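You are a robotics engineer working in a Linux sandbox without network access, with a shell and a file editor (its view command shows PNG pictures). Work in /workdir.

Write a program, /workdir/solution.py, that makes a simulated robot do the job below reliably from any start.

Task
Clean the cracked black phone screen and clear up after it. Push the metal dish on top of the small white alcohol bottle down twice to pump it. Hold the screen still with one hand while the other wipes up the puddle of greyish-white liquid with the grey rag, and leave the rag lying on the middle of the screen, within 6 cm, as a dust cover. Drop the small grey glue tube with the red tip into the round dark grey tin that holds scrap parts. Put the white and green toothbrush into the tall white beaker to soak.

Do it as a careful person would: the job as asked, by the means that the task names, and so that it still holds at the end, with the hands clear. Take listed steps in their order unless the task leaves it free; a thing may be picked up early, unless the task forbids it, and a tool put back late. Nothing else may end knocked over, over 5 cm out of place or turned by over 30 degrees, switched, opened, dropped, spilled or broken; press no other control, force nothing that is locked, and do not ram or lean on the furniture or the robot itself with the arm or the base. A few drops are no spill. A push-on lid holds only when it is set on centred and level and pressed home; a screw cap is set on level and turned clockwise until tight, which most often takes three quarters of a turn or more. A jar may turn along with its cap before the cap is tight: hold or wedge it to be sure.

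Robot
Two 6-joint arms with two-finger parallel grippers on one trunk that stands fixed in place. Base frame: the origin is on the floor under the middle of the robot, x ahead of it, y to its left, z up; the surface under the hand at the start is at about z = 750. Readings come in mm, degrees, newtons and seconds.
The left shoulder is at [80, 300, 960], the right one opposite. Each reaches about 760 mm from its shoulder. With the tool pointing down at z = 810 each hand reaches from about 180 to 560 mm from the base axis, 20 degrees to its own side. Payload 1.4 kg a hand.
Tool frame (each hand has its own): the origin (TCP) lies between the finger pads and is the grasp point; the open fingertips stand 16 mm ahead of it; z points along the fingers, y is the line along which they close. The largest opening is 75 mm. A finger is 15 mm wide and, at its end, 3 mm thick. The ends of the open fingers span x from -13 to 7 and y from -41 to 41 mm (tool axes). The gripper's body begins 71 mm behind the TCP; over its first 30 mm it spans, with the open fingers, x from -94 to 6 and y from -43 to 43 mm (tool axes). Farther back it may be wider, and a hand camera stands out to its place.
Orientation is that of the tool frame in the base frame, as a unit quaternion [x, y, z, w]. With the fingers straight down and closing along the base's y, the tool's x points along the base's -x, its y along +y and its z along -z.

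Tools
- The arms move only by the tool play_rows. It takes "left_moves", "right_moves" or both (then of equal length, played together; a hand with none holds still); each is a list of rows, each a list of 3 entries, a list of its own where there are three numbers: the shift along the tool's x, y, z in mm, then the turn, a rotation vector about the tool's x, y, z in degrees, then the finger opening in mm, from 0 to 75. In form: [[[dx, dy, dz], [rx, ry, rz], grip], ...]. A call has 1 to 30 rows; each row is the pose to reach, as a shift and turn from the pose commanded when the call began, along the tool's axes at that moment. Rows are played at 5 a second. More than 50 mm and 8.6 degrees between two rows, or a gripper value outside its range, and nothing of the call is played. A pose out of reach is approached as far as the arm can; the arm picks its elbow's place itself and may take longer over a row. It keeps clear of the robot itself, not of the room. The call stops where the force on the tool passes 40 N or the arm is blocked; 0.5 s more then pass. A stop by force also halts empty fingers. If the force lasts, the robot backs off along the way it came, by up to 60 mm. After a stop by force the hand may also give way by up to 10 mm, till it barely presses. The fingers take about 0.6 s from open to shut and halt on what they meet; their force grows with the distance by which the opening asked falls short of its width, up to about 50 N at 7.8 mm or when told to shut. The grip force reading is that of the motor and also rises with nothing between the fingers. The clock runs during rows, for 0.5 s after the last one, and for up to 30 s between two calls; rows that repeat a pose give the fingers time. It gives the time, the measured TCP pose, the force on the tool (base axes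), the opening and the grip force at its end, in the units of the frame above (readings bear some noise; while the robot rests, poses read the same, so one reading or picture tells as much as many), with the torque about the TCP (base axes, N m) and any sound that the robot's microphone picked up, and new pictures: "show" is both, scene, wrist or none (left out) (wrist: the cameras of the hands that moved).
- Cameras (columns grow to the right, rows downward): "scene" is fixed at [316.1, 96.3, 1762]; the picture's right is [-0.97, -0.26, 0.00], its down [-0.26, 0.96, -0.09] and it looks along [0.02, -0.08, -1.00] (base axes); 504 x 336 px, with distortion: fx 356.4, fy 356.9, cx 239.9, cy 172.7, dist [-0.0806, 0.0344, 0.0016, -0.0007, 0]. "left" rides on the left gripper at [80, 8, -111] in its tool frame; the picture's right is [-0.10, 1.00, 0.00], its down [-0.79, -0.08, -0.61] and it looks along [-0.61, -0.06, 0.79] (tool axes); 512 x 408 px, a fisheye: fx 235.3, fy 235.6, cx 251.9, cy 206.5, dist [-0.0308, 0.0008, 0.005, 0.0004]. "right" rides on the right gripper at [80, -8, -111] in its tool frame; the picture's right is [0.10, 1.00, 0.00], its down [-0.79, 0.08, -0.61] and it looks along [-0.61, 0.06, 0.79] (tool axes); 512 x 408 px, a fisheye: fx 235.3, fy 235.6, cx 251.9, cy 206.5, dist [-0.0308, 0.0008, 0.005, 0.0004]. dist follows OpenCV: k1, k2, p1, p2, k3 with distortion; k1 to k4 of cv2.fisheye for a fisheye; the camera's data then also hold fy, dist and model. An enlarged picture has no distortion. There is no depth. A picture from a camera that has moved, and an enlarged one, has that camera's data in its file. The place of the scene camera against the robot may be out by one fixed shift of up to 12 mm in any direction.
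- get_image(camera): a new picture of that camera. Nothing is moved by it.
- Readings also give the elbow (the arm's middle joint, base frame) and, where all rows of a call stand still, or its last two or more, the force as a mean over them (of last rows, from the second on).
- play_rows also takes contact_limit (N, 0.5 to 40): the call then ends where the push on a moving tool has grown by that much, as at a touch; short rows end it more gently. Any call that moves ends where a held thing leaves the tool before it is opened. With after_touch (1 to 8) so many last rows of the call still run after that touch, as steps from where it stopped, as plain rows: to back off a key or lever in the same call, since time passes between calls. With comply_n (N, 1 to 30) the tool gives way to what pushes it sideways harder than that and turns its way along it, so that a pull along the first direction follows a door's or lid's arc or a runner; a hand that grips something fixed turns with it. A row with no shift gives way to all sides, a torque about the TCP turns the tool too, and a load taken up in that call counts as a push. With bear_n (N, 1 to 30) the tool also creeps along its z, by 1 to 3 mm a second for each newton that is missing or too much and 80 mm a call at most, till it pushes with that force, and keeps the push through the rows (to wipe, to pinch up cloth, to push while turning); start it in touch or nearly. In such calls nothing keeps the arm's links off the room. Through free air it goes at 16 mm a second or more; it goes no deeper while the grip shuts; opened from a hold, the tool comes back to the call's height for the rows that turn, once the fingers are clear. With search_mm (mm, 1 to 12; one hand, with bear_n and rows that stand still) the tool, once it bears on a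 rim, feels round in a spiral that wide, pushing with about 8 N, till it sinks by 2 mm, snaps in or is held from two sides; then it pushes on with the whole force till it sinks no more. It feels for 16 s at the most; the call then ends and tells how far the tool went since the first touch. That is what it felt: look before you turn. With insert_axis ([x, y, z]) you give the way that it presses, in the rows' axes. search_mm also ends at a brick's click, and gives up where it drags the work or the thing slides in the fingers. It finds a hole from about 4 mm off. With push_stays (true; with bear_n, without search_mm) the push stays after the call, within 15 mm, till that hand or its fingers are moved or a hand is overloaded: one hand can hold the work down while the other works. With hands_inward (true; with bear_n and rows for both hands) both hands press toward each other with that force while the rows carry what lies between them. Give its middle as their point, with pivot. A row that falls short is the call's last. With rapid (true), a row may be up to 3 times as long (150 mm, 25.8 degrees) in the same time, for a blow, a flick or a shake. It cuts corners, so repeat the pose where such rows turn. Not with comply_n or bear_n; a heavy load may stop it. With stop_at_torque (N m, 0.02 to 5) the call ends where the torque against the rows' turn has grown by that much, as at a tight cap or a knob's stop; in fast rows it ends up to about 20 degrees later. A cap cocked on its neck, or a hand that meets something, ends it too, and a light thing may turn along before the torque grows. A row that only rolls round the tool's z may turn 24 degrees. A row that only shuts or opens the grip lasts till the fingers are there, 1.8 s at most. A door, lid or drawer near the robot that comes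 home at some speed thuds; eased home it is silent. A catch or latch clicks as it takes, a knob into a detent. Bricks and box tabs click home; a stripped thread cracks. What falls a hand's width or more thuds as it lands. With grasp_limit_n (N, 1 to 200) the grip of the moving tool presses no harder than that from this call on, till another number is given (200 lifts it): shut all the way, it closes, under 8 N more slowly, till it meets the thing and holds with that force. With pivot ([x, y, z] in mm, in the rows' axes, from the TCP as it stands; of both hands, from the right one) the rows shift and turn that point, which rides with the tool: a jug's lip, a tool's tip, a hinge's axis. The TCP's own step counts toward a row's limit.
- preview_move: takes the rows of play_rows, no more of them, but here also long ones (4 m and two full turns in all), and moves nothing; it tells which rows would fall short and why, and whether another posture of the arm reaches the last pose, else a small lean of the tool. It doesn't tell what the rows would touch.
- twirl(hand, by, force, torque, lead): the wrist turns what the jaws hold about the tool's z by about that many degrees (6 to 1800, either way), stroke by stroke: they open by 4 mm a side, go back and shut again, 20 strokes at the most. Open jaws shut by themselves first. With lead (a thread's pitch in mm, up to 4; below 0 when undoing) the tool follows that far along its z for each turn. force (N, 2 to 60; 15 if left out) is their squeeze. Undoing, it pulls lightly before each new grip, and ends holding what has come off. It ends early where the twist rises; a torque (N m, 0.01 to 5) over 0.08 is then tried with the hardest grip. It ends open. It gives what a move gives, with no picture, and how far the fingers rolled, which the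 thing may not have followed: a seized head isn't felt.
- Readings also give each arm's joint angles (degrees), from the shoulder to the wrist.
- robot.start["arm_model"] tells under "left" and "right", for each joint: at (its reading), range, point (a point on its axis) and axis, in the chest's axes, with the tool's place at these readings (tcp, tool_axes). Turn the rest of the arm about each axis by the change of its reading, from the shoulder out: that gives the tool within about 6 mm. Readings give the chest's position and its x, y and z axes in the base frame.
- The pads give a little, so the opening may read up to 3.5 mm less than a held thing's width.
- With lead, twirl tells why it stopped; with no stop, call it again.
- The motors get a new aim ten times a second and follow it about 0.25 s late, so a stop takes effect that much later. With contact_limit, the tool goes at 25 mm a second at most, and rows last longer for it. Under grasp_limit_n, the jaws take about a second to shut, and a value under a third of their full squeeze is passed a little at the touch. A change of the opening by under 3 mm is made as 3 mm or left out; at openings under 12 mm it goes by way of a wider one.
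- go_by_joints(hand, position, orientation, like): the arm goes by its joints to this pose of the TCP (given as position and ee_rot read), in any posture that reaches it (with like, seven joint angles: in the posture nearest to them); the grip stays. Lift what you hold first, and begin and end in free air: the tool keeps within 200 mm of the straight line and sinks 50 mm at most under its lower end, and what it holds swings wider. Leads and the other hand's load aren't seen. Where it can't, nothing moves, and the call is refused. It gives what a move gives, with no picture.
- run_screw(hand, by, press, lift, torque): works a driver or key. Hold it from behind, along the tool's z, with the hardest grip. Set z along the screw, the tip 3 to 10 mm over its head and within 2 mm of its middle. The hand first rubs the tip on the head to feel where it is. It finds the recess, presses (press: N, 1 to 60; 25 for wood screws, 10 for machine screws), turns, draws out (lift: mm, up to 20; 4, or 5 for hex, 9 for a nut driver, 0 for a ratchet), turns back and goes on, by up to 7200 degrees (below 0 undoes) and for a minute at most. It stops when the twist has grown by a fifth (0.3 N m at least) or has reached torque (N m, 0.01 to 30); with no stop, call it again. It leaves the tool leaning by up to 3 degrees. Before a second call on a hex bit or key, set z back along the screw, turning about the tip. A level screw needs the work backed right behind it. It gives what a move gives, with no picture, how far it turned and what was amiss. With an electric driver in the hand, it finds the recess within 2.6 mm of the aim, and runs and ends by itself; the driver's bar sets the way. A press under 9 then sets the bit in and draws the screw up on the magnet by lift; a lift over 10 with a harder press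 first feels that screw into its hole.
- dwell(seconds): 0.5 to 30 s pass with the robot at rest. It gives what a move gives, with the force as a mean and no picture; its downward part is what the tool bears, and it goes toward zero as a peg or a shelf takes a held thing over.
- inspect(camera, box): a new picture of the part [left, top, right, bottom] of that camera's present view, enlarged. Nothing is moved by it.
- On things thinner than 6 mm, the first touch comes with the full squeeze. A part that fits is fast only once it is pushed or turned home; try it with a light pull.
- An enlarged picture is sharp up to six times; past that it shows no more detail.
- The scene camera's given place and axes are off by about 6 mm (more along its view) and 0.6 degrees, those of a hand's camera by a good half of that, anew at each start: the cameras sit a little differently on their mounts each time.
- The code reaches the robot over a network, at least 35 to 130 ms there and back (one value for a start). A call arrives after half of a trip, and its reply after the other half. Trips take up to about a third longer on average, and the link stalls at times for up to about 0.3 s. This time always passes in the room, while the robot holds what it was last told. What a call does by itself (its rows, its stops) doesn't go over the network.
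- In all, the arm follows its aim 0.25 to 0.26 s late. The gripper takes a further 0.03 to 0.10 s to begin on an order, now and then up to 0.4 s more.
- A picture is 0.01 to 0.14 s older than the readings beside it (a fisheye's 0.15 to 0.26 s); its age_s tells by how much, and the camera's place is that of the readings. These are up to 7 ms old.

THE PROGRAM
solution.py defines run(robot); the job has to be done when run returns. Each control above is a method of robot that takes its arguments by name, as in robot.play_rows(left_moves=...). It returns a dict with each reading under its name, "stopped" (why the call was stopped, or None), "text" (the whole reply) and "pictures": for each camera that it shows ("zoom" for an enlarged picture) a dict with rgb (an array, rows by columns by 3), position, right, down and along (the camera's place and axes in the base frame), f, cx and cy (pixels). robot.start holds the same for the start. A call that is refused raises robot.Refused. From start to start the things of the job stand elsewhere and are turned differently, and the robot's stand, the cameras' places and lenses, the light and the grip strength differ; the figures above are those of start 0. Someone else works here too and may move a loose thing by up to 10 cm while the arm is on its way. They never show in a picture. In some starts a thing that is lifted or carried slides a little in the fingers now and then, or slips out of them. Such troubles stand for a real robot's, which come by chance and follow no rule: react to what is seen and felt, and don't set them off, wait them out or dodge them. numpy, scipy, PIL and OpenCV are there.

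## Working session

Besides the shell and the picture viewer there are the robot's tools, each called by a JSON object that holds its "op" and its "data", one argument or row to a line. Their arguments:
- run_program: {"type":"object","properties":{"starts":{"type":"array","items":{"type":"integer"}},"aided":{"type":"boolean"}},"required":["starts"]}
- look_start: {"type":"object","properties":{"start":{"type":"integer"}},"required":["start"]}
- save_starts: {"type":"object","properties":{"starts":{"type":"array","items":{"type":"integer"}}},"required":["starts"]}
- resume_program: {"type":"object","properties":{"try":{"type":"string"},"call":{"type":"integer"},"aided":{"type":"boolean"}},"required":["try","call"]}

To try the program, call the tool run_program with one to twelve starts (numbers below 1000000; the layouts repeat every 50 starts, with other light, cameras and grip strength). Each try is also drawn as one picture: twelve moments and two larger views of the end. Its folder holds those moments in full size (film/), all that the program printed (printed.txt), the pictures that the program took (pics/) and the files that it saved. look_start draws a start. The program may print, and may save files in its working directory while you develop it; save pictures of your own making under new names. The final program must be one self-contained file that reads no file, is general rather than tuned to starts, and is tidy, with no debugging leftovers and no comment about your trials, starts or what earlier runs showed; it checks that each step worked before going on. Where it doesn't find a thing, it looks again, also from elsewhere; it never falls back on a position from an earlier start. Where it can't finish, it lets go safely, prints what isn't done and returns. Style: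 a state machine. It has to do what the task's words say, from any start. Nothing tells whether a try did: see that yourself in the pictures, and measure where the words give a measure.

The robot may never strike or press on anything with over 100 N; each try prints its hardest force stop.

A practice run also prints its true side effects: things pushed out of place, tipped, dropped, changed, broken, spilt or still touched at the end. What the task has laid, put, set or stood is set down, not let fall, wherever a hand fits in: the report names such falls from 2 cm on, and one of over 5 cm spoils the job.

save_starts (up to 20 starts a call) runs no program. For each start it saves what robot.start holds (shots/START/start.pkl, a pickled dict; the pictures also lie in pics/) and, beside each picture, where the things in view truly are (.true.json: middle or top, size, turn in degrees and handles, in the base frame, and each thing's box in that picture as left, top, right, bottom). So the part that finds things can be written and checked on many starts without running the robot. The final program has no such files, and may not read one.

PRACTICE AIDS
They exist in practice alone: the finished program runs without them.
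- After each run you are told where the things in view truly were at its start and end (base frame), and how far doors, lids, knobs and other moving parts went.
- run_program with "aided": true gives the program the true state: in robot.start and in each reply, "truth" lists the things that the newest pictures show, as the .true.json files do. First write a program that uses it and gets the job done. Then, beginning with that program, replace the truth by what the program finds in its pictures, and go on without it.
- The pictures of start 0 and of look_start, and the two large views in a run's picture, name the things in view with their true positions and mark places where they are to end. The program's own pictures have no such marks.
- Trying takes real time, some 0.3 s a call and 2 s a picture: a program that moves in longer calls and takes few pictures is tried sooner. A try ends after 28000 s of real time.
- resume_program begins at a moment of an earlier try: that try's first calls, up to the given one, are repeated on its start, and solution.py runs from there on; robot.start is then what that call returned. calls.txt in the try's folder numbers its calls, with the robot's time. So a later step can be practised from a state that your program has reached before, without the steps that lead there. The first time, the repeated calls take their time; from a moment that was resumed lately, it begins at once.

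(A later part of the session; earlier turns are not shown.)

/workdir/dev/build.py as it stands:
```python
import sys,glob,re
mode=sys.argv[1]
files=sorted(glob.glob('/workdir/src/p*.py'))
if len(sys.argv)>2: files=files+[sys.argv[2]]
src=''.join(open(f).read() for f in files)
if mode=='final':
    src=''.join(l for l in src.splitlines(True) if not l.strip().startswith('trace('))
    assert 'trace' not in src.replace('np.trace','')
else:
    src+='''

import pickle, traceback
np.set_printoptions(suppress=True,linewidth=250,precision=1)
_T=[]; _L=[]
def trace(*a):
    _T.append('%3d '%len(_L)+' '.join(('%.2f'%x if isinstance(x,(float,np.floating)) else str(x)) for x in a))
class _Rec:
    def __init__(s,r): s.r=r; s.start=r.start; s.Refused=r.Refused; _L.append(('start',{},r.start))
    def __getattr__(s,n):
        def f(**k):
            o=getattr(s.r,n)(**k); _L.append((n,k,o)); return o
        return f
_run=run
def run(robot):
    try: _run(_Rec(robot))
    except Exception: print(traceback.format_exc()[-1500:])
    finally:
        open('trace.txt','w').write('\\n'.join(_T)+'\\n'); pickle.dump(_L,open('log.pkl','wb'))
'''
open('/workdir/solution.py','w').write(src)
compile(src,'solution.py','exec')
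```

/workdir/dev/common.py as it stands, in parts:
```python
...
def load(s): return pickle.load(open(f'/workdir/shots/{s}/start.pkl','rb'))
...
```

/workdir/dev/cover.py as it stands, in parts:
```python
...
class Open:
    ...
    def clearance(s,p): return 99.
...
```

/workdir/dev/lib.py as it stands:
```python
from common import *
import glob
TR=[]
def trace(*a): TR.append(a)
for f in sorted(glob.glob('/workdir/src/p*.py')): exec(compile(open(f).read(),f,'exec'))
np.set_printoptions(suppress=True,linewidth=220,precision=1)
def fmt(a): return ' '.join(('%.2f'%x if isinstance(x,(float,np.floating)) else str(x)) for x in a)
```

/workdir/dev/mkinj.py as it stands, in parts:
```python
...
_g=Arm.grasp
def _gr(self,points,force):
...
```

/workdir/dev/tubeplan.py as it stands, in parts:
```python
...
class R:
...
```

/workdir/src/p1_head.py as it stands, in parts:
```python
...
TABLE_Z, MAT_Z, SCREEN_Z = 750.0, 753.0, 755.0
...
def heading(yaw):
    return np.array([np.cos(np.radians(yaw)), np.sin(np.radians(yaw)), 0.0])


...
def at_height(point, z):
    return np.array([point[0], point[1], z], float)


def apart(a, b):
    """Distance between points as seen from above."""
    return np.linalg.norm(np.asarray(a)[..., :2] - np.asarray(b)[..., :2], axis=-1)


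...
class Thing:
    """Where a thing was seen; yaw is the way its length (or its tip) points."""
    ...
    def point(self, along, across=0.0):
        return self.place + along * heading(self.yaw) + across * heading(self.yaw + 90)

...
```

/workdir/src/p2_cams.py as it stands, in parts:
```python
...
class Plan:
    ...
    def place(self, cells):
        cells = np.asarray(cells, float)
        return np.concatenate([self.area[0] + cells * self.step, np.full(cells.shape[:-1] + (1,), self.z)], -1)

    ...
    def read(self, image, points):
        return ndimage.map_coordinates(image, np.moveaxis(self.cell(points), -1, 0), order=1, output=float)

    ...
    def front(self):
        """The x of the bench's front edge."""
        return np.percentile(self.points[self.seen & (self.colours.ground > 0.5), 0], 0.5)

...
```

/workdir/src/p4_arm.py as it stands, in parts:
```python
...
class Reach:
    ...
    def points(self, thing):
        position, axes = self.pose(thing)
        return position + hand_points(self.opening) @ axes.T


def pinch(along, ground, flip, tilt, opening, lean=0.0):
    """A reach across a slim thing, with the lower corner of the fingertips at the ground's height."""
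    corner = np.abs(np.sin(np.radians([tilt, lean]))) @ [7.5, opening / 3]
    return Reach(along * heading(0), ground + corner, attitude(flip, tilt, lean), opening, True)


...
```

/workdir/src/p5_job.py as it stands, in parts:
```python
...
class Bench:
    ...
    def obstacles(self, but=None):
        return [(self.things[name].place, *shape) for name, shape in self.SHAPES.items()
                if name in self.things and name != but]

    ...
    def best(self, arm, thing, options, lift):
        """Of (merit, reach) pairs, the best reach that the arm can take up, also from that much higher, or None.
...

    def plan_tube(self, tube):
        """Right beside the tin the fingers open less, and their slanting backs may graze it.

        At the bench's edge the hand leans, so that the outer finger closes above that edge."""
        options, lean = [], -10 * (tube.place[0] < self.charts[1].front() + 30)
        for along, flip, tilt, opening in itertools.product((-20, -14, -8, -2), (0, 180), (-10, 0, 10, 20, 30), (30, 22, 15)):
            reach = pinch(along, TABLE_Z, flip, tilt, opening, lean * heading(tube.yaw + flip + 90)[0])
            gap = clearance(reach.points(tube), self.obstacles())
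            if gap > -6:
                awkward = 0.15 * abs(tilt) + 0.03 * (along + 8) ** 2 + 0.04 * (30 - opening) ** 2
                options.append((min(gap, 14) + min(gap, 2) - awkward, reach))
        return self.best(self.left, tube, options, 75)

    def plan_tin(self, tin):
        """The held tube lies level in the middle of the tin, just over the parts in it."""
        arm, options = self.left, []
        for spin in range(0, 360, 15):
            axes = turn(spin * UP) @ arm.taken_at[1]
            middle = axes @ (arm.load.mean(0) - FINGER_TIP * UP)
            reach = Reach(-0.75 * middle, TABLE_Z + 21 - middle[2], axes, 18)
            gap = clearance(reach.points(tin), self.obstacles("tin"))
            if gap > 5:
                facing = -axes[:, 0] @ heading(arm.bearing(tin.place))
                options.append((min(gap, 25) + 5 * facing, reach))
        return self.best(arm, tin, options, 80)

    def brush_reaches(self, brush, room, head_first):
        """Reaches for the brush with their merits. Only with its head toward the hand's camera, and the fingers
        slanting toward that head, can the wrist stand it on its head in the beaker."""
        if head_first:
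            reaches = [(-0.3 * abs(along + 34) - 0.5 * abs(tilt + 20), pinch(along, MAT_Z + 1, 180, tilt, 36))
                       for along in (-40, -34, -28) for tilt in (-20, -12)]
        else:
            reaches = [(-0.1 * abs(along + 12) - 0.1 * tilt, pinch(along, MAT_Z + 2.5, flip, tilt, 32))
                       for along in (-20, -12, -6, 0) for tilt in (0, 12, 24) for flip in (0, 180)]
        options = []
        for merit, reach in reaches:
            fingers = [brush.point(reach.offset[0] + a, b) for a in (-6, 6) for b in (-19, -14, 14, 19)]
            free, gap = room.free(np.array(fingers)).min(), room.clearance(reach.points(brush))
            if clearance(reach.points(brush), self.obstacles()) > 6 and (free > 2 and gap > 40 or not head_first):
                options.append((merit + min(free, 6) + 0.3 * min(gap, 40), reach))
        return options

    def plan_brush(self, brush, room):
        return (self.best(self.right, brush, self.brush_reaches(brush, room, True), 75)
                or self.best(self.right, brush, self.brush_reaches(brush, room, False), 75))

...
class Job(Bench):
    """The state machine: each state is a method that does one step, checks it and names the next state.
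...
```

```bash
cd /workdir/dev; cat tubeplan.py; cat cover.py; cat plan*.txt | head -40; cat mkinj.py
```

```text
from lib import *
import lib
lib.trace=lambda *a:None
class R:
    class Refused(Exception): pass
    start=load(0)
job=Job(R())
for s in range(30):
    T=truth(s); tb=T['small glue tube']; tin=T['scrap tin']; bk=T['waste water beaker']
    key=[k for k in tb if 'turn' in k or 'yaw' in k][0]
    job.things={'tin':Thing(np.array(tin['centre'],float)),'beaker':Thing(np.array(bk['centre'],float))}
    out=[]
    for fl in (0,180):
        t=Thing(np.array(tb['centre'],float),tb[key]+fl); r=job.plan_tube(t)
        out.append(r and (r.offset[0],r.opening,round(clearance(r.points(t),job.obstacles()))))
    print(s,[tuple(map(int,o)) if o else None for o in out],end='; ')
print()
for dist in (44,47,50,55):
    o=''
    for ang in range(0,360,30):
        job.things={'tin':Thing(np.array([400,185,785.]))}; t=Thing(job.things['tin'].place+dist*heading(ang),ang+90); r=job.plan_tube(t)
        o+=' %s'%(r and (int(r.offset[0]),r.opening,round(clearance(r.points(t),job.obstacles()))),)
    print(dist,o)
from lib import *
import lib,time
lib.trace=lambda *a:None
class R:
    class Refused(Exception): pass
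    start=load(0)
job=Job(R())
class Open:
    def free(s,p): return np.full(p.shape[:-1],20.)
    def clearance(s,p): return 99.
def nominal(dx,dy):
    d=np.array([dx,dy,0.])
    return {'dish':Thing(np.array([675,25,845.])+d),'beaker':Thing(np.array([565,20,866.])+d),'screen':Thing(np.array([347,-87,755.])+d,87),'rag':Thing(np.array([333,-199,768.])+d,-175),'brush':Thing(np.array([458,-224,762.])+d,45),'tin':Thing(np.array([400,185,785.])+d),'tube':Thing(np.array([350,110,754.])+d,30)}
def soak(b):
    br=Thing(np.array([350,-200,762.]),270); r=pinch(-34,MAT_Z+1,180,-20,36); p,a=r.pose(br)
    job.right.load=(br.corners(BRUSH_HALF,8,[MAT_Z+1,MAT_Z+13])-p)@a
    return job.plan_soak(b)
def tin(t):
    tb=Thing(np.array([350,110,754.]),30); r=pinch(-8,TABLE_Z,0,0,30); p,a=r.pose(tb)
    job.left.load=(tb.corners(28,4,[750,757.5])-p)@a; job.left.taken_at=(p,a,30)
    return job.plan_tin(t)
P={'dish':lambda d:job.plan_pump(job.left,d) or job.plan_pump(job.right,d),'beaker':soak,'screen':job.plan_hold,'rag':job.plan_rag,'brush':lambda b:job.plan_brush(b,Open()),'tin':tin,'tube':job.plan_tube}
import sys
for name in sys.argv[1:]:
    for dx,dy in ((-50,0),(50,0),(-50,100),(50,100)):
        out=''
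        for rad in (50,100):
            for ang in range(0,360,45):
                job.things=nominal(dx,dy); t=job.things[name]; t.place=t.place+rad*heading(ang)
                others=[(job.things[k].place,job.SHAPES[k][0]) for k in job.SHAPES if k!=name]
                if t.place[0]<265 or any(apart(t.place,p)<r+(job.SHAPES.get(name,(20,))[0]) for p,r in others): out+='.'; continue
                out+='Y' if P[name](t) else 'n'
            out+=' '
        print(name,dx,dy,out,flush=True)
{7:{'move rag':(70,-60,0),'drop at tin':(0.5,830),'slide brush':14},
 8:{'move screen':(50,-60,0),'move tube':(70,-60,0),'drop at beaker':(0.5,900)},
 11:{'move dish':(-20,90,0),'move tin':(-30,90,0),'drop lifted brush':1},
 14:{'drop wiping':1,'slide tube':12,'move brush':(-60,-70,0)},
 16:{'drop lifted rag':1,'drop lifted tube':1,'move beaker':(-70,-70,0)},
 17:{'move dish':(-60,-75,0),'slide rag':18,'slide tube':-10,'slide brush':-14},
 18:{'move screen':(30,70,0),'move tin':(20,-90,0),'drop at beaker':(0.25,850)},
 19:{'move rag':(20,90,0),'move tube':(0,95,0),'move beaker':(-40,80,0)}}
{20:{'drop wiping':(-40,10,45),'drop at tin':(0.25,850),'drop at beaker':(0.5,900)},
 21:{'drop carrying':(-125,0,60),'drop at tin':(0.4,850),'drop at beaker':(0.7,940)},
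 23:{'drop carrying':(-45,0,50),'slide tube':-10,'drop at beaker':(0.35,900)},
 24:{'move rag':(80,30,0),'move dish':(-30,-90,0),'drop at tin':(0.33,850)},
 26:{'drop wiping':(-95,0,55),'move brush':(20,90,20)},
 27:{}, 28:{}, 29:{}}
from common import *
import sys
PLAN=eval(open(sys.argv[1]).read())
keys={tuple(np.round(load(s)['pictures']['scene']['position'],0).tolist()):v for s,v in PLAN.items()}
open('_inj.py','w').write('''

_KEYS=%r
_INJ={}
def _pick(robot):
    p=np.array(robot.start['pictures']['scene']['position'])
    for k,v in _KEYS.items():
        if np.abs(p-k).max()<1: _INJ.update(v)
    trace('INJECTIONS',_INJ)
def _drop(arm):
    trace('INJECT drop',arm.name,arm.tips())
    arm.link.call('play_rows',**{arm.name+'_moves':[[[0,0,0],[0,0,0],60.0]]*5})
    arm.link.call('play_rows',**{arm.name+'_moves':[[[0,0,0],[0,0,0],0.0]]*6})
    raise Trouble('injected slip')
_init=Job.__init__
def _i(self,robot): _pick(robot); _init(self,robot)
Job.__init__=_i
_ci=Bench.close_in
def _c(self,arm,name,plan,high,low,beside=None):
    v=_INJ.pop('move '+name,None)
    if v is not None:
        t=self.locate(name); self.things[name]=Thing(t.place+[v[0],v[1],0],t.yaw+v[2]); trace('INJECT move',name,v)
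    v=_INJ.pop('drop at '+name,None)
    if v is not None:
        here,axes=arm.pose(); p,a=plan(self.locate(name)).pose(self.things[name],high)
        self.travel(arm,*self.raised(arm,here+(p-here)*v[0],axes,v[1])); _drop(arm)
    return _ci(self,arm,name,plan,high,low,beside)
Bench.close_in=_c
_g=Arm.grasp
def _gr(self,points,force):
    key={15:'tube',30:'brush',200:'rag'}[force]
    first=key=='brush' and abs(self.grip-32)<1
    v=None if first else _INJ.pop('slide '+key,None)
    if v is not None:
        p,a=self.pose(); d=a[:,0]*[1,1,0]; d=d/np.linalg.norm(d)*v
        self.move(p+d+8*UP,a,stride=6); self.move(p+d-2*UP,a,stride=6); points=points+d; trace('INJECT slide',key,v)
    _g(self,points,force)
    if _INJ.pop('drop lifted '+key,None): _drop(self)
Arm.grasp=_gr
_s=Job.scrub
def _sc(self,*a):
    _s(self,*a)
    v=_INJ.pop('drop wiping',None)
    if v: self.right.move(*self.over_screen(*v)); _drop(self.right)
Job.scrub=_sc
_h=Job.hold_screen
def _hs(self):
    v=_INJ.pop('drop carrying',None)
    if v: self.right.move(*self.over_screen(*v)); _drop(self.right)
    return _h(self)
Job.hold_screen=_hs
'''%keys)
```

```bash
cd /workdir/src; python3 - <<'E'
p='p5_job.py'; s=open(p).read()
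old=s[s.index("    def plan_tube(self"):s.index("    def plan_tin(self")]
new='''    def plan_tube(self, tube):
        """Right beside the tin the fingers open less or lean, and their slanting backs may graze it.

        At the bench's edge the hand leans so that the outer finger closes above that edge."""
        options, at_edge = [], tube.place[0] < self.charts[1].front() + 30
        for along, flip, tilt, opening, lean in itertools.product((-20, -14, -8, -2), (0, 180), (-10, 0, 10, 20, 30),
                                                                  (30, 22, 15), (-10, 0, 10)):
            reach = pinch(along, TABLE_Z, flip, tilt, opening, lean)
            gap = clearance(reach.points(tube), self.obstacles())
            if gap > -5:
                wanted = np.clip(-16 * at_edge * heading(tube.yaw + flip + 90)[0], -10, 10)
                awkward = 0.15 * abs(tilt) + 0.03 * (along + 8) ** 2 + 0.04 * (30 - opening) ** 2 + 0.8 * abs(lean - wanted)
                options.append((min(gap, 14) + min(gap, 2) - awkward, reach))
        return self.best(self.left, tube, options, 75)

'''
s=s.replace(old,new)
old='''            reaches = [(-0.1 * abs(along + 12) - 0.1 * tilt, pinch(along, MAT_Z + 2.5, flip, tilt, 32))
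                       for along in (-20, -12, -6, 0) for tilt in (0, 12, 24) for flip in (0, 180)]
'''
new='''            reaches = [(-0.1 * abs(along + 12) - 0.1 * tilt - abs(lean), pinch(along, MAT_Z + 2.5, flip, tilt, 32, lean))
                       for along, tilt, flip, lean in itertools.product((-20, -12, -6, 0), (0, 12, 24), (0, 180), (-14, 0, 14))]
'''
assert old in s
s=s.replace(old,new)
open(p,'w').write(s)
E
cd ../dev; python3 - <<'E'
s=open('tubeplan.py').read()
s=s.replace("job=Job(R())","job=Job(R())\nclass C:\n    x=0\n    def front(s): return s.x\njob.charts=[C(),C()]\ndef ln(r): return round(np.degrees(np.arcsin(abs(r.axes[2,1]))))")
s=s.replace("    out=[]\n","    out=[]; C.x=T['cracked phone screen']['centre'][0]-49\n")
s=s.replace("(r.offset[0],r.opening,","(r.offset[0],r.opening,ln(r),").replace("(int(r.offset[0]),r.opening,","(int(r.offset[0]),r.opening,ln(r),").replace("for dist in (44,47,50,55):","C.x=0\nfor dist in (42,44,47,50,55):")
open('tubeplan.py','w').write(s)
s=open('cover.py').read()
s=s.replace("job=Job(R())","job=Job(R())\nclass C:\n    def front(s): return 0\njob.charts=[C(),C()]")
open('cover.py','w').write(s)
s=open('mkinj.py').read()
s=s.replace("def _gr(self,points,force):","def _gr(self,points,force,width):").replace("_g(self,points,force)","_g(self,points,force,width)")
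open('mkinj.py','w').write(s)
E
time python3 tubeplan.py
```

```text
0 [(-8, 30, 0, 14), (-8, 22, 0, 15)]; 1 [(-2, 30, 0, 7), (-14, 30, 0, 10)]; 2 [(-14, 30, 10, 15), (-2, 22, 10, 13)]; 3 [(-8, 30, 0, 14), (-14, 30, 0, 16)]; 4 [(-8, 30, 0, 32), (-8, 30, 0, 32)]; 5 [(-8, 30, 10, 12), (-8, 30, 10, 13)]; 6 [(-14, 30, 0, 11), (-8, 30, 0, 5)]; 7 [(-2, 30, 10, 16), (-8, 30, 10, 17)]; 8 [(-8, 30, 0, 13), (-8, 30, 0, 21)]; 9 [(-8, 30, 0, 13), (-8, 30, 0, 15)]; 10 [(-8, 30, 10, 16), (-8, 30, 10, 21)]; 11 [(-14, 30, 0, 16), (-8, 22, 0, 6)]; 12 [(-2, 30, 9, 11), (-8, 30, 9, 15)]; 13 [(-2, 30, 0, 8), (-8, 30, 0, 14)]; 14 [(-8, 30, 0, 17), (-8, 22, 0, 13)]; 15 [(-8, 30, 0, 14), (-2, 30, 0, 14)]; 16 [(-2, 30, 0, 7), (-20, 30, 0, 14)]; 17 [(-8, 30, 0, 24), (-8, 30, 0, 19)]; 18 [(-8, 30, 10, 13), (-8, 30, 10, 13)]; 19 [(-8, 30, 10, 22), (-8, 30, 10, 38)]; 20 [(-8, 30, 10, 56), (-8, 30, 10, 24)]; 21 [(-8, 30, 0, 6), (-8, 30, 0, 8)]; 22 [(-2, 30, 0, 17), (-14, 30, 0, 17)]; 23 [(-8, 30, 0, 15), (-8, 30, 0, 14)]; 24 [(-2, 22, 0, 12), (-14, 30, 0, 15)]; 25 [(-8, 30, 0, 12), (-8, 30, 0, 12)]; 26 [(-8, 30, 0, 6), (-8, 30, 0, 6)]; 27 [(-2, 30, 0, 13), (-8, 30, 0, 15)]; 28 [(-8, 30, 0, 19), (-2, 30, 0, 16)]; 29 [(-8, 30, 10, 16), (-8, 30, 10, 16)]; 
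42  None None None None None None None None None None None None
44  (-20, 15, 10, -4) (-20, 15, 10, -4) (-20, 15, 10, -4) (-20, 15, 10, -4) (-20, 15, 10, -4) (-20, 15, 10, -4) (-20, 15, 10, -4) (-20, 15, 9, -5) (-20, 15, 9, -5) (-20, 15, 9, -5) (-20, 15, 10, -4) (-20, 15, 10, -4)
47  (-20, 15, 0, -4) (-20, 15, 0, -4) (-20, 15, 0, -4) (-20, 15, 0, -4) (-20, 15, 0, -4) (-20, 15, 0, -4) (-20, 15, 0, -4) (-8, 15, 10, -4) (-8, 15, 10, -4) (-8, 15, 10, -4) (-8, 15, 10, -4) (-20, 15, 0, -4)
50  (-20, 22, 0, -4) (-20, 22, 0, -4) (-20, 22, 0, -4) (-20, 22, 0, -4) (-20, 22, 0, -4) (-20, 22, 0, -4) (-20, 22, 0, -4) (-8, 15, 0, -5) (-8, 15, 0, -5) (-8, 15, 0, -5) (-8, 15, 0, -5) (-20, 22, 0, -4)
55  (-20, 22, 0, 0) (-20, 22, 0, 0) (-20, 22, 0, 0) (-20, 22, 0, 0) (-20, 22, 0, 0) (-20, 22, 0, 0) (-20, 22, 0, 0) (-8, 15, 0, 0) (-8, 15, 0, 0) (-8, 15, 0, 0) (-8, 15, 0, 0) (-20, 22, 0, 0)
real	0m6.601s
user	0m6.670s
sys	0m0.096s
```

```bash
cd /workdir/src; python3 - <<'E'
p='p5_job.py'; s=open(p).read()
s=s.replace("itertools.product((-20, -14, -8, -2), (0, 180), (-10, 0, 10, 20, 30),","itertools.product((-24, -19, -14, -8, -2), (0, 180), (-10, 0, 10, 20, 30),")
s=s.replace("if gap > -5:\n                wanted","if gap > -6:\n                wanted").replace("+ 0.8 * abs(lean - wanted)","+ 0.55 * abs(lean - wanted)")
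open(p,'w').write(s)
E
cd ../dev; python3 tubeplan.py | sed 's/; /\n/g' | awk '{printf "%s; ", $0} END{print ""}' | fold -w 220; cat > brushplan.py <<'E'
from lib import *
import lib
lib.trace=lambda *a:None
class R:
    class Refused(Exception): pass
    start=load(0)
job=Job(R())
class Open:
    def free(s,p): return np.full(p.shape[:-1],20.)
    def clearance(s,p): return 99.
def ln(r): return round(np.degrees(np.arcsin(abs(r.axes[2,1]))))
for dx,dy in ((-50,0),(0,50),(50,100)):
  b=np.array([565+dx,20+dy,866.]); job.things={'beaker':Thing(b),'dish':Thing(b+[110,5,-21])}
  for dist in (80,100,120,150):
    o=''
    for ang in (200,230,260):
        for yaw in range(0,360,30):
            t=Thing(at_height(b+dist*heading(ang),762),yaw)
            line=np.array([t.point(a) for a in np.linspace(-67,67,9)])
            if apart(line,b).min()<52: o+='.'; continue
            r=job.plan_brush(t,Open()); o+='n' if r is None else 'L' if ln(r)>3 else 'Y'
        o+=' '
    print(dx,dy,dist,o,flush=True)
E
time python3 brushplan.py
```

```text
0 [(-8, 30, 0, 14), (-8, 22, 0, 15)]; 1 [(-2, 30, 0, 7), (-19, 30, 0, 14)]; 2 [(-14, 30, 10, 15), (-2, 22, 10, 13)]; 3 [(-8, 30, 0, 14), (-14, 30, 0, 16)]; 4 [(-8, 30, 0, 32), (-8, 30, 0, 32)]; 5 [(-8, 30, 10, 12), (-8, 
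30, 10, 13)]; 6 [(-14, 30, 0, 11), (-8, 30, 0, 5)]; 7 [(-2, 30, 10, 16), (-8, 30, 10, 17)]; 8 [(-8, 30, 0, 13), (-8, 30, 0, 21)]; 9 [(-8, 30, 0, 13), (-8, 30, 0, 15)]; 10 [(-8, 30, 10, 16), (-8, 30, 10, 21)]; 11 [(-14, 3
0, 0, 16), (-8, 22, 0, 6)]; 12 [(-2, 30, 9, 11), (-8, 30, 9, 15)]; 13 [(-2, 30, 0, 8), (-8, 30, 0, 14)]; 14 [(-8, 30, 0, 17), (-8, 22, 0, 13)]; 15 [(-8, 30, 0, 14), (-2, 30, 0, 14)]; 16 [(-2, 30, 0, 7), (-19, 30, 0, 13)]
; 17 [(-8, 30, 0, 24), (-8, 30, 0, 19)]; 18 [(-8, 30, 10, 13), (-8, 30, 10, 13)]; 19 [(-8, 30, 10, 22), (-8, 30, 10, 38)]; 20 [(-8, 30, 10, 56), (-8, 30, 10, 24)]; 21 [(-8, 30, 0, 6), (-8, 30, 0, 8)]; 22 [(-2, 30, 0, 17)
, (-14, 30, 0, 17)]; 23 [(-8, 30, 0, 15), (-8, 30, 0, 14)]; 24 [(-2, 22, 0, 12), (-14, 30, 0, 15)]; 25 [(-8, 30, 0, 12), (-8, 30, 0, 12)]; 26 [(-8, 30, 0, 6), (-8, 30, 0, 6)]; 27 [(-2, 30, 0, 13), (-8, 30, 0, 15)]; 28 [(
-8, 30, 0, 19), (-2, 30, 0, 16)]; 29 [(-8, 30, 10, 16), (-8, 30, 10, 16)]; ; 42  (-24, 15, 0, -6) (-24, 15, 0, -6) (-24, 15, 0, -6) (-24, 15, 0, -6) (-24, 15, 0, -6) (-24, 15, 0, -6) (-24, 15, 0, -6) (-24, 15, 9, -5) (-2
4, 15, 9, -5) (-24, 15, 9, -5) (-24, 15, 10, -4) (-24, 15, 0, -6); 44  (-24, 15, 0, -4) (-24, 15, 0, -4) (-24, 15, 0, -4) (-24, 15, 0, -4) (-24, 15, 0, -4) (-24, 15, 0, -4) (-24, 15, 0, -4) (-24, 15, 0, -6) (-24, 15, 0, 
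-6) (-24, 15, 0, -6) (-24, 22, 10, -6) (-24, 15, 0, -4); 47  (-24, 22, 0, -4) (-24, 22, 0, -4) (-24, 22, 0, -4) (-24, 22, 0, -4) (-24, 22, 0, -4) (-24, 22, 0, -4) (-24, 22, 0, -4) (-8, 15, 10, -4) (-8, 15, 10, -4) (-8, 1
5, 10, -4) (-8, 15, 10, -4) (-24, 22, 0, -4); 50  (-24, 22, 0, -2) (-24, 22, 0, -2) (-24, 22, 0, -2) (-24, 22, 0, -2) (-24, 22, 0, -2) (-24, 22, 0, -2) (-24, 22, 0, -2) (-8, 15, 10, -1) (-8, 15, 10, -1) (-8, 15, 10, -1) 
(-8, 15, 10, -1) (-24, 22, 0, -2); 55  (-14, 22, 10, 1) (-14, 22, 10, 1) (-14, 22, 10, 1) (-14, 22, 10, 1) (-14, 22, 10, 1) (-14, 22, 10, 1) (-14, 22, 10, 1) (-8, 22, 10, 1) (-8, 22, 10, 1) (-8, 22, 10, 1) (-8, 22, 10, 1
) (-14, 22, 10, 1); 
-50 0 80 ...nYL...nYY n...YLn...LY Ln...LLn...L 
-50 0 100 ..LLYY..nLYY L..YYYn..nYY YL..YYYn..YY 
-50 0 120 YYYYYYYYLYYY YYYYYYLYYLYY YYYYYYYLYYYY 
-50 0 150 YYYYYYYYYYYY YYYYYYYYYYYY YYYYYYYYYYYY 
0 50 80 ...nLL...nLY n...LLn...LY Ln...nLn...n 
0 50 100 ..LLLL..nLLY L..YLYn..nLY YL..LLYn..LY 
0 50 120 YYYYYYYYLYYY YYYYLYLYYLYY YYYYLLYLYLLY 
0 50 150 YYYYYYYYYYYY YYYYYYYYYYYY YYYYLYYYYYLY 
50 100 80 ...nnn...nnn n...nnn...nn nn...nnn...n 
50 100 100 ..LLnn..nnnn L..Lnnn..nnL nn..nnnn..nn 
50 100 120 LYYLLLLnLLnL LYYLnLLnLLnL nnnnnnnnnnnn 
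50 100 150 YYYYLLYYYLLL YYYYLLYYYLLY LnLLnLnnLnnL 
real	0m37.521s
user	0m37.614s
sys	0m0.059s
```

```bash
cd /workdir/dev; cat > plan3.txt <<'E'
{21:{'drop at tin':(0.4,850),'drop at beaker':(0.7,940)},
 23:{'drop at tin':(0.3,820),'drop at beaker':(0.6,900)},
 26:{'drop at tin':(0.3,830),'drop at beaker':(0.65,900)},
 10:{'drop at tin':(0.35,820),'drop at beaker':(0.6,890)},
 12:{'drop at tin':(0.4,820),'drop at beaker':(0.7,920)}}
E
python3 mkinj.py plan3.txt; cat >> _inj.py <<'E'
Job.PARTS = {k: v for k, v in Job.PARTS.items() if k in ("survey", "take_tube", "take_brush", "review")}
E
python3 build.py dev _inj.py
```

```text
(no output)
```

{"op": "run_program", "data": {
  "starts": [21,23,26,10,12]
}}

```text
start 21: the program ran to its end; ended at 298 s after 181 calls; force stops 0; side effects: none; picture: runs/023_start21/film.png
truly, at the start (base frame, mm): alcohol dish middle [675.0, 75.0, 843.0], slid to -0.0 (shut 0.0, open 7.0); grey cleaning rag middle [333.0, -149.0, 767.0], its own corners [[302.0, -135.0, 762.0], [317.0, -123.0, 756.0], [308.0, -134.0, 756.0], [310.0, -149.0, 755.0]], 30% lying open; cracked phone screen middle [347.0, -37.0, 754.0], turned -93.0 degrees; small glue tube middle [331.0, 234.0, 754.0], turned 100.0 degrees; scrap tin middle [400.0, 235.0, 768.0], turned -90.0 degrees; cleaning brush middle [458.0, -174.0, 761.0], turned 45.0 degrees; waste water beaker middle [565.0, 70.0, 811.0], turned -90.0 degrees; flux syringe middle [430.0, -267.0, 759.0], turned 26.0 degrees; dead camera module middle [400.0, 252.0, 757.0], turned -90.0 degrees; cross precision screwdriver middle [437.0, -240.0, 759.0], turned 26.0 degrees; dead camera module middle [408.0, 235.0, 757.0], turned -70.0 degrees; tweezer leaf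 middle [389.0, -229.0, 757.0], turned to -0.0 degrees (shut 0.0, open 3.0); flux brush middle [452.0, -244.0, 756.0], turned 26.0 degrees; dead camera module middle [400.0, 218.0, 757.0], turned -50.0 degrees; heat switch middle [350.0, -425.0, 811.0], turned to -9.0 degrees (shut -9.0, open 9.0); black tweezers middle [387.0, -232.0, 754.0], turned -132.0 degrees
truly, at the end (base frame, mm): alcohol dish middle [675.0, 75.0, 843.0], slid to -0.0 (shut 0.0, open 7.0); grey cleaning rag middle [333.0, -149.0, 767.0], its own corners [[302.0, -135.0, 762.0], [317.0, -122.0, 756.0], [308.0, -134.0, 756.0], [310.0, -149.0, 755.0]], 30% lying open; cracked phone screen middle [347.0, -37.0, 754.0], turned -93.0 degrees; small glue tube middle [395.0, 229.0, 760.0], turned 160.0 degrees; scrap tin middle [400.0, 235.0, 768.0], turned -90.0 degrees; cleaning brush middle [569.0, 74.0, 819.0], turned -143.0 degrees; waste water beaker middle [565.0, 70.0, 811.0], turned -90.0 degrees; microscope head middle [467.0, 520.0, 961.0], slid to 30.0 (shut 0.0, open 30.0); heat switch middle [350.0, -425.0, 811.0], turned to -9.0 degrees (shut -9.0, open 9.0); focus knob middle [522.0, 488.0, 962.0], turned to 269.8 degrees (shut 0.0, open 270.0); vacuum switch middle [350.0, -455.0, 811.0], turned to -9.0 degrees (shut -9.0, open 9.0); tweezer leaf middle [389.0, -229.0, 757.0], turned to -0.0 degrees (shut 0.0, open 3.0); dead camera module middle [400.0, 252.0, 757.0], turned -90.0 degrees; flux syringe middle [430.0, -267.0, 759.0], turned 26.0 degrees; cross precision screwdriver middle [437.0, -240.0, 759.0], turned 26.0 degrees; dead camera module middle [408.0, 235.0, 757.0], turned -70.0 degrees
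truly, parts that move: alcohol dish slides from 0 (shut) to 7 (open) mm: -0 at the start, -0 to -0 on the way, -0 at the end; tweezer leaf turns from 0 (shut) to 3 (open) degrees: -0 at the start, -0 to -0 on the way, -0 at the end; heat switch turns from -9 (shut) to 9 (open) degrees: -9 at the start, -9 to -9 on the way, -9 at the end; vacuum switch turns from -9 (shut) to 9 (open) degrees: -9 at the start, -9 to -9 on the way, -9 at the end; microscope head slides from 0 (shut) to 30 (open) mm: 30 at the start, 30 to 30 on the way, 30 at the end; focus knob turns from 0 (shut) to 270 (open) degrees: 269.8 at the start, 269.8 to 269.8 on the way, 269.8 at the end; flip phone lid turns from 0 (shut) to 160 (open) degrees: -0 at the start, -0 to -0 on the way, -0 at the end
The job is done.

start 23: the program ran to its end; ended at 189 s after 119 calls; force stops 0; side effects: none; picture: runs/023_start23/film.png
truly, at the start (base frame, mm): alcohol dish middle [675.0, 25.0, 843.0], slid to -0.0 (shut 0.0, open 7.0); grey cleaning rag middle [333.0, -199.0, 767.0], its own corners [[302.0, -185.0, 762.0], [317.0, -173.0, 756.0], [308.0, -184.0, 756.0], [310.0, -199.0, 755.0]], 30% lying open; cracked phone screen middle [347.0, -87.0, 754.0], turned -93.0 degrees; small glue tube middle [342.0, 101.0, 754.0], turned 17.0 degrees; scrap tin middle [400.0, 185.0, 768.0], turned -90.0 degrees; cleaning brush middle [458.0, -224.0, 761.0], turned 45.0 degrees; waste water beaker middle [565.0, 20.0, 811.0], turned -90.0 degrees; cross precision screwdriver middle [437.0, -290.0, 759.0], turned 26.0 degrees; tweezer leaf middle [389.0, -279.0, 757.0], turned to -0.0 degrees (shut 0.0, open 3.0); flux syringe middle [430.0, -317.0, 759.0], turned 26.0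 degrees; black tweezers middle [387.0, -282.0, 754.0], turned -132.0 degrees; flux brush middle [452.0, -294.0, 756.0], turned 26.0 degrees; steel probe middle [448.0, -274.0, 755.0], turned 18.0 degrees; nylon pry stick middle [452.0, -260.0, 754.0], turned 26.0 degrees; dead camera module middle [400.0, 202.0, 757.0], turned -90.0 degrees; dead camera module middle [408.0, 185.0, 757.0], turned -70.0 degrees
truly, at the end (base frame, mm): alcohol dish middle [675.0, 25.0, 843.0], slid to -0.0 (shut 0.0, open 7.0); grey cleaning rag middle [333.0, -199.0, 767.0], its own corners [[302.0, -185.0, 762.0], [317.0, -173.0, 756.0], [308.0, -184.0, 756.0], [310.0, -199.0, 755.0]], 30% lying open; cracked phone screen middle [347.0, -87.0, 754.0], turned -93.0 degrees; small glue tube middle [396.0, 188.0, 763.0], turned -14.0 degrees; scrap tin middle [400.0, 185.0, 768.0], turned -90.0 degrees; cleaning brush middle [526.0, -46.0, 762.0], turned -56.0 degrees; waste water beaker middle [565.0, 20.0, 811.0], turned -90.0 degrees; microscope head middle [467.0, 470.0, 961.0], slid to 30.0 (shut 0.0, open 30.0); focus knob middle [522.0, 438.0, 962.0], turned to 269.8 degrees (shut 0.0, open 270.0); heat switch middle [350.0, -475.0, 811.0], turned to -9.0 degrees (shut -9.0, open 9.0); vacuum switch middle [350.0, -505.0, 811.0], turned to -9.0 degrees (shut -9.0, open 9.0); tweezer leaf middle [389.0, -279.0, 757.0], turned to -0.0 degrees (shut 0.0, open 3.0); cross precision screwdriver middle [437.0, -290.0, 759.0], turned 26.0 degrees; flux syringe middle [430.0, -317.0, 759.0], turned 26.0 degrees; black tweezers middle [387.0, -282.0, 754.0], turned -132.0 degrees; dead camera module middle [400.0, 202.0, 757.0], turned -90.0 degrees
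truly, parts that move: alcohol dish slides from 0 (shut) to 7 (open) mm: -0 at the start, -0 to -0 on the way, -0 at the end; tweezer leaf turns from 0 (shut) to 3 (open) degrees: -0 at the start, -0 to -0 on the way, -0 at the end; heat switch turns from -9 (shut) to 9 (open) degrees: -9 at the start, -9 to -9 on the way, -9 at the end; microscope head slides from 0 (shut) to 30 (open) mm: 30 at the start, 30 to 30 on the way, 30 at the end; focus knob turns from 0 (shut) to 270 (open) degrees: 269.8 at the start, 269.8 to 269.8 on the way, 269.8 at the end; vacuum switch turns from -9 (shut) to 9 (open) degrees: -9 at the start, -9 to -9 on the way, -9 at the end; flip phone lid turns from 0 (shut) to 160 (open) degrees: -0 at the start, -0 to -0 on the way, -0 at the end
Not done: put the toothbrush into the beaker (the right hand has no room at the brush).

start 26: the program ran to its end; ended at 194 s after 178 calls; force stops 0; side effects: none; picture: runs/023_start26/film.png
truly, at the start (base frame, mm): alcohol dish middle [675.0, 75.0, 843.0], slid to -0.0 (shut 0.0, open 7.0); grey cleaning rag middle [333.0, -149.0, 767.0], its own corners [[302.0, -135.0, 762.0], [317.0, -123.0, 756.0], [308.0, -134.0, 756.0], [310.0, -149.0, 755.0]], 30% lying open; cracked phone screen middle [347.0, -37.0, 754.0], turned -93.0 degrees; small glue tube middle [380.0, 168.0, 754.0], turned 176.0 degrees; scrap tin middle [400.0, 235.0, 768.0], turned -90.0 degrees; cleaning brush middle [458.0, -174.0, 761.0], turned 45.0 degrees; waste water beaker middle [565.0, 70.0, 811.0], turned -90.0 degrees; flux syringe middle [430.0, -267.0, 759.0], turned 26.0 degrees; cross precision screwdriver middle [437.0, -240.0, 759.0], turned 26.0 degrees; dead camera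 module middle [400.0, 252.0, 757.0], turned -90.0 degrees; tweezer leaf middle [389.0, -229.0, 757.0], turned to -0.0 degrees (shut 0.0, open 3.0); flux brush middle [452.0, -244.0, 756.0], turned 26.0 degrees; dead camera module middle [408.0, 235.0, 757.0], turned -70.0 degrees; black tweezers middle [387.0, -232.0, 754.0], turned -132.0 degrees; heat switch middle [350.0, -425.0, 811.0], turned to -9.0 degrees (shut -9.0, open 9.0); steel probe middle [448.0, -224.0, 755.0], turned 18.0 degrees
truly, at the end (base frame, mm): alcohol dish middle [675.0, 75.0, 843.0], slid to -0.0 (shut 0.0, open 7.0); grey cleaning rag middle [333.0, -149.0, 767.0], its own corners [[302.0, -135.0, 762.0], [317.0, -122.0, 756.0], [308.0, -134.0, 756.0], [310.0, -149.0, 755.0]], 30% lying open; cracked phone screen middle [347.0, -37.0, 754.0], turned -93.0 degrees; small glue tube middle [390.0, 232.0, 758.0], turned 144.0 degrees; scrap tin middle [396.0, 237.0, 768.0], turned -92.0 degrees; cleaning brush middle [519.0, 20.0, 761.0], turned 145.0 degrees; waste water beaker middle [565.0, 70.0, 811.0], turned -90.0 degrees; microscope head middle [467.0, 520.0, 961.0], slid to 30.0 (shut 0.0, open 30.0); heat switch middle [350.0, -425.0, 811.0], turned to -9.0 degrees (shut -9.0, open 9.0); focus knob middle [522.0, 488.0, 962.0], turned to 269.8 degrees (shut 0.0, open 270.0); vacuum switch middle [350.0, -455.0, 811.0], turned to -9.0 degrees (shut -9.0, open 9.0); dead camera module middle [396.0, 254.0, 757.0], turned -91.0 degrees; tweezer leaf middle [389.0, -229.0, 757.0], turned to -0.0 degrees (shut 0.0, open 3.0); flux syringe middle [430.0, -267.0, 759.0], turned 26.0 degrees; cross precision screwdriver middle [437.0, -240.0, 759.0], turned 26.0 degrees; dead camera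 module middle [404.0, 237.0, 757.0], turned -72.0 degrees
truly, parts that move: alcohol dish slides from 0 (shut) to 7 (open) mm: -0 at the start, -0 to -0 on the way, -0 at the end; tweezer leaf turns from 0 (shut) to 3 (open) degrees: -0 at the start, -0 to -0 on the way, -0 at the end; heat switch turns from -9 (shut) to 9 (open) degrees: -9 at the start, -9 to -9 on the way, -9 at the end; vacuum switch turns from -9 (shut) to 9 (open) degrees: -9 at the start, -9 to -9 on the way, -9 at the end; microscope head slides from 0 (shut) to 30 (open) mm: 30 at the start, 30 to 30 on the way, 30 at the end; focus knob turns from 0 (shut) to 270 (open) degrees: 269.8 at the start, 269.8 to 269.8 on the way, 269.8 at the end; flip phone lid turns from 0 (shut) to 160 (open) degrees: -0 at the start, -0 to -0 on the way, -0 at the end
Not done: put the toothbrush into the beaker (the right hand has no room at the brush).

start 10: the program ran to its end; ended at 514 s after 389 calls; force stops 0; side effects: glue tube on the floor; glue string was pushed out of place; picture: runs/023_start10/film.png
truly, at the start (base frame, mm): alcohol dish middle [675.0, 25.0, 843.0], slid to -0.0 (shut 0.0, open 7.0); grey cleaning rag middle [333.0, -199.0, 767.0], its own corners [[302.0, -185.0, 762.0], [317.0, -173.0, 756.0], [308.0, -184.0, 756.0], [310.0, -199.0, 755.0]], 30% lying open; cracked phone screen middle [347.0, -87.0, 754.0], turned -93.0 degrees; small glue tube middle [316.0, 116.0, 754.0], turned -82.0 degrees; scrap tin middle [402.0, 166.0, 768.0], turned 10.0 degrees; cleaning brush middle [458.0, -224.0, 761.0], turned 45.0 degrees; waste water beaker middle [565.0, 20.0, 811.0], turned -90.0 degrees; cross precision screwdriver middle [437.0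, -290.0, 759.0], turned 26.0 degrees; tweezer leaf middle [389.0, -279.0, 757.0], turned to -0.0 degrees (shut 0.0, open 3.0); flux syringe middle [430.0, -317.0, 759.0], turned 26.0 degrees; black tweezers middle [387.0, -282.0, 754.0], turned -132.0 degrees; flux brush middle [452.0, -294.0, 756.0], turned 26.0 degrees; steel probe middle [448.0, -274.0, 755.0], turned 18.0 degrees; nylon pry stick middle [452.0, -260.0, 754.0], turned 26.0 degrees; dead camera module middle [401.0, 174.0, 757.0], turned 31.0 degrees; dead camera module middle [419.0, 169.0, 757.0], turned 50.0 degrees
truly, at the end (base frame, mm): alcohol dish middle [675.0, 25.0, 843.0], slid to -0.0 (shut 0.0, open 7.0); grey cleaning rag middle [333.0, -199.0, 767.0], its own corners [[302.0, -185.0, 762.0], [317.0, -173.0, 756.0], [308.0, -184.0, 756.0], [310.0, -199.0, 755.0]], 30% lying open; cracked phone screen middle [347.0, -87.0, 754.0], turned -93.0 degrees; small glue tube middle [473.0, -25.0, 4.0], turned -43.0 degrees; scrap tin middle [402.0, 166.0, 768.0], turned 10.0 degrees; cleaning brush middle [568.0, 26.0, 819.0], turned -147.0 degrees; waste water beaker middle [565.0, 20.0, 811.0], turned -90.0 degrees; microscope head middle [467.0, 470.0, 961.0], slid to 30.0 (shut 0.0, open 30.0); focus knob middle [522.0, 438.0, 962.0], turned to 269.7 degrees (shut 0.0, open 270.0); heat switch middle [350.0, -475.0, 811.0], turned to -9.0 degrees (shut -9.0, open 9.0); vacuum switch middle [350.0, -505.0, 811.0], turned to -9.0 degrees (shut -9.0, open 9.0); tweezer leaf middle [389.0, -279.0, 757.0], turned to -0.0 degrees (shut 0.0, open 3.0); cross precision screwdriver middle [437.0, -290.0, 759.0], turned 26.0 degrees; black tweezers middle [386.0, -282.0, 754.0], turned -132.0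 degrees; flux syringe middle [430.0, -317.0, 759.0], turned 26.0 degrees; flux brush middle [452.0, -294.0, 756.0], turned 26.0 degrees
truly, parts that move: alcohol dish slides from 0 (shut) to 7 (open) mm: -0 at the start, -0 to -0 on the way, -0 at the end; tweezer leaf turns from 0 (shut) to 3 (open) degrees: -0 at the start, -0 to -0 on the way, -0 at the end; heat switch turns from -9 (shut) to 9 (open) degrees: -9 at the start, -9 to -9 on the way, -9 at the end; microscope head slides from 0 (shut) to 30 (open) mm: 30 at the start, 30 to 30 on the way, 30 at the end; focus knob turns from 0 (shut) to 270 (open) degrees: 269.8 at the start, 269.7 to 269.8 on the way, 269.7 at the end; vacuum switch turns from -9 (shut) to 9 (open) degrees: -9 at the start, -9 to -9 on the way, -9 at the end; flip phone lid turns from 0 (shut) to 160 (open) degrees: -0 at the start, -0 to -0 on the way, -0 at the end
Not done: drop the glue tube into the tin (something holds the left hand back).

start 12: the program ran to its end; ended at 474 s after 323 calls; force stops 0; side effects: none; picture: runs/023_start12/film.png
truly, at the start (base frame, mm): alcohol dish middle [725.0, 75.0, 843.0], slid to -0.0 (shut 0.0, open 7.0); grey cleaning rag middle [383.0, -149.0, 767.0], its own corners [[352.0, -135.0, 762.0], [367.0, -123.0, 756.0], [358.0, -134.0, 756.0], [360.0, -149.0, 755.0]], 30% lying open; cracked phone screen middle [397.0, -37.0, 754.0], turned -93.0 degrees; small glue tube middle [370.0, 247.0, 754.0], turned -152.0 degrees; scrap tin middle [450.0, 235.0, 768.0], turned -90.0 degrees; cleaning brush middle [508.0, -174.0, 761.0], turned 45.0 degrees; waste water beaker middle [615.0, 70.0, 811.0], turned -90.0 degrees; heat switch middle [400.0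, -425.0, 811.0], turned to -9.0 degrees (shut -9.0, open 9.0); dead camera module middle [450.0, 252.0, 757.0], turned -90.0 degrees; tweezer leaf middle [439.0, -229.0, 757.0], turned to -0.0 degrees (shut 0.0, open 3.0); flux syringe middle [480.0, -267.0, 759.0], turned 26.0 degrees; cross precision screwdriver middle [487.0, -240.0, 759.0], turned 26.0 degrees; dead camera module middle [458.0, 235.0, 757.0], turned -70.0 degrees; black tweezers middle [437.0, -232.0, 754.0], turned -132.0 degrees; dead camera module middle [450.0, 218.0, 757.0], turned -50.0 degrees; vacuum switch middle [400.0, -455.0, 811.0], turned to -9.0 degrees (shut -9.0, open 9.0)
truly, at the end (base frame, mm): alcohol dish middle [725.0, 75.0, 843.0], slid to -0.0 (shut 0.0, open 7.0); grey cleaning rag middle [383.0, -149.0, 767.0], its own corners [[352.0, -135.0, 762.0], [367.0, -123.0, 756.0], [358.0, -134.0, 756.0], [360.0, -149.0, 755.0]], 30% lying open; cracked phone screen middle [397.0, -37.0, 754.0], turned -93.0 degrees; small glue tube middle [428.0, 274.0, 754.0], turned -167.0 degrees; scrap tin middle [450.0, 235.0, 768.0], turned -90.0 degrees; cleaning brush middle [612.0, 71.0, 828.0], turned 146.0 degrees; waste water beaker middle [615.0, 70.0, 811.0], turned -90.0 degrees; heat switch middle [400.0, -425.0, 811.0], turned to -9.0 degrees (shut -9.0, open 9.0); vacuum switch middle [400.0, -455.0, 811.0], turned to -9.0 degrees (shut -9.0, open 9.0); microscope head middle [517.0, 520.0, 961.0], slid to 30.0 (shut 0.0, open 30.0); focus knob middle [572.0, 488.0, 962.0], turned to 269.8 degrees (shut 0.0, open 270.0); dead camera module middle [450.0, 252.0, 757.0], turned -90.0 degrees; dead camera module middle [458.0, 235.0, 757.0], turned -70.0 degrees; dead camera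 module middle [450.0, 218.0, 757.0], turned -50.0 degrees; tweezer leaf middle [439.0, -229.0, 757.0], turned to -0.0 degrees (shut 0.0, open 3.0); temperature dial middle [399.0, -575.0, 818.0], turned to -0.0 degrees (shut 0.0, open 270.0)
truly, parts that move: alcohol dish slides from 0 (shut) to 7 (open) mm: -0 at the start, -0 to -0 on the way, -0 at the end; heat switch turns from -9 (shut) to 9 (open) degrees: -9 at the start, -9 to -9 on the way, -9 at the end; tweezer leaf turns from 0 (shut) to 3 (open) degrees: -0 at the start, -0 to -0 on the way, -0 at the end; vacuum switch turns from -9 (shut) to 9 (open) degrees: -9 at the start, -9 to -9 on the way, -9 at the end; microscope head slides from 0 (shut) to 30 (open) mm: 30 at the start, 30 to 30 on the way, 30 at the end; focus knob turns from 0 (shut) to 270 (open) degrees: 269.8 at the start, 269.8 to 269.8 on the way, 269.8 at the end; flip phone lid turns from 0 (shut) to 160 (open) degrees: -0 at the start, -0 to -0 on the way, -0 at the end; temperature dial turns from 0 (shut) to 270 (open) degrees: -0 at the start, -0 to -0 on the way, -0 at the end
Not done: drop the glue tube into the tin (the tube is nowhere to be seen).
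```

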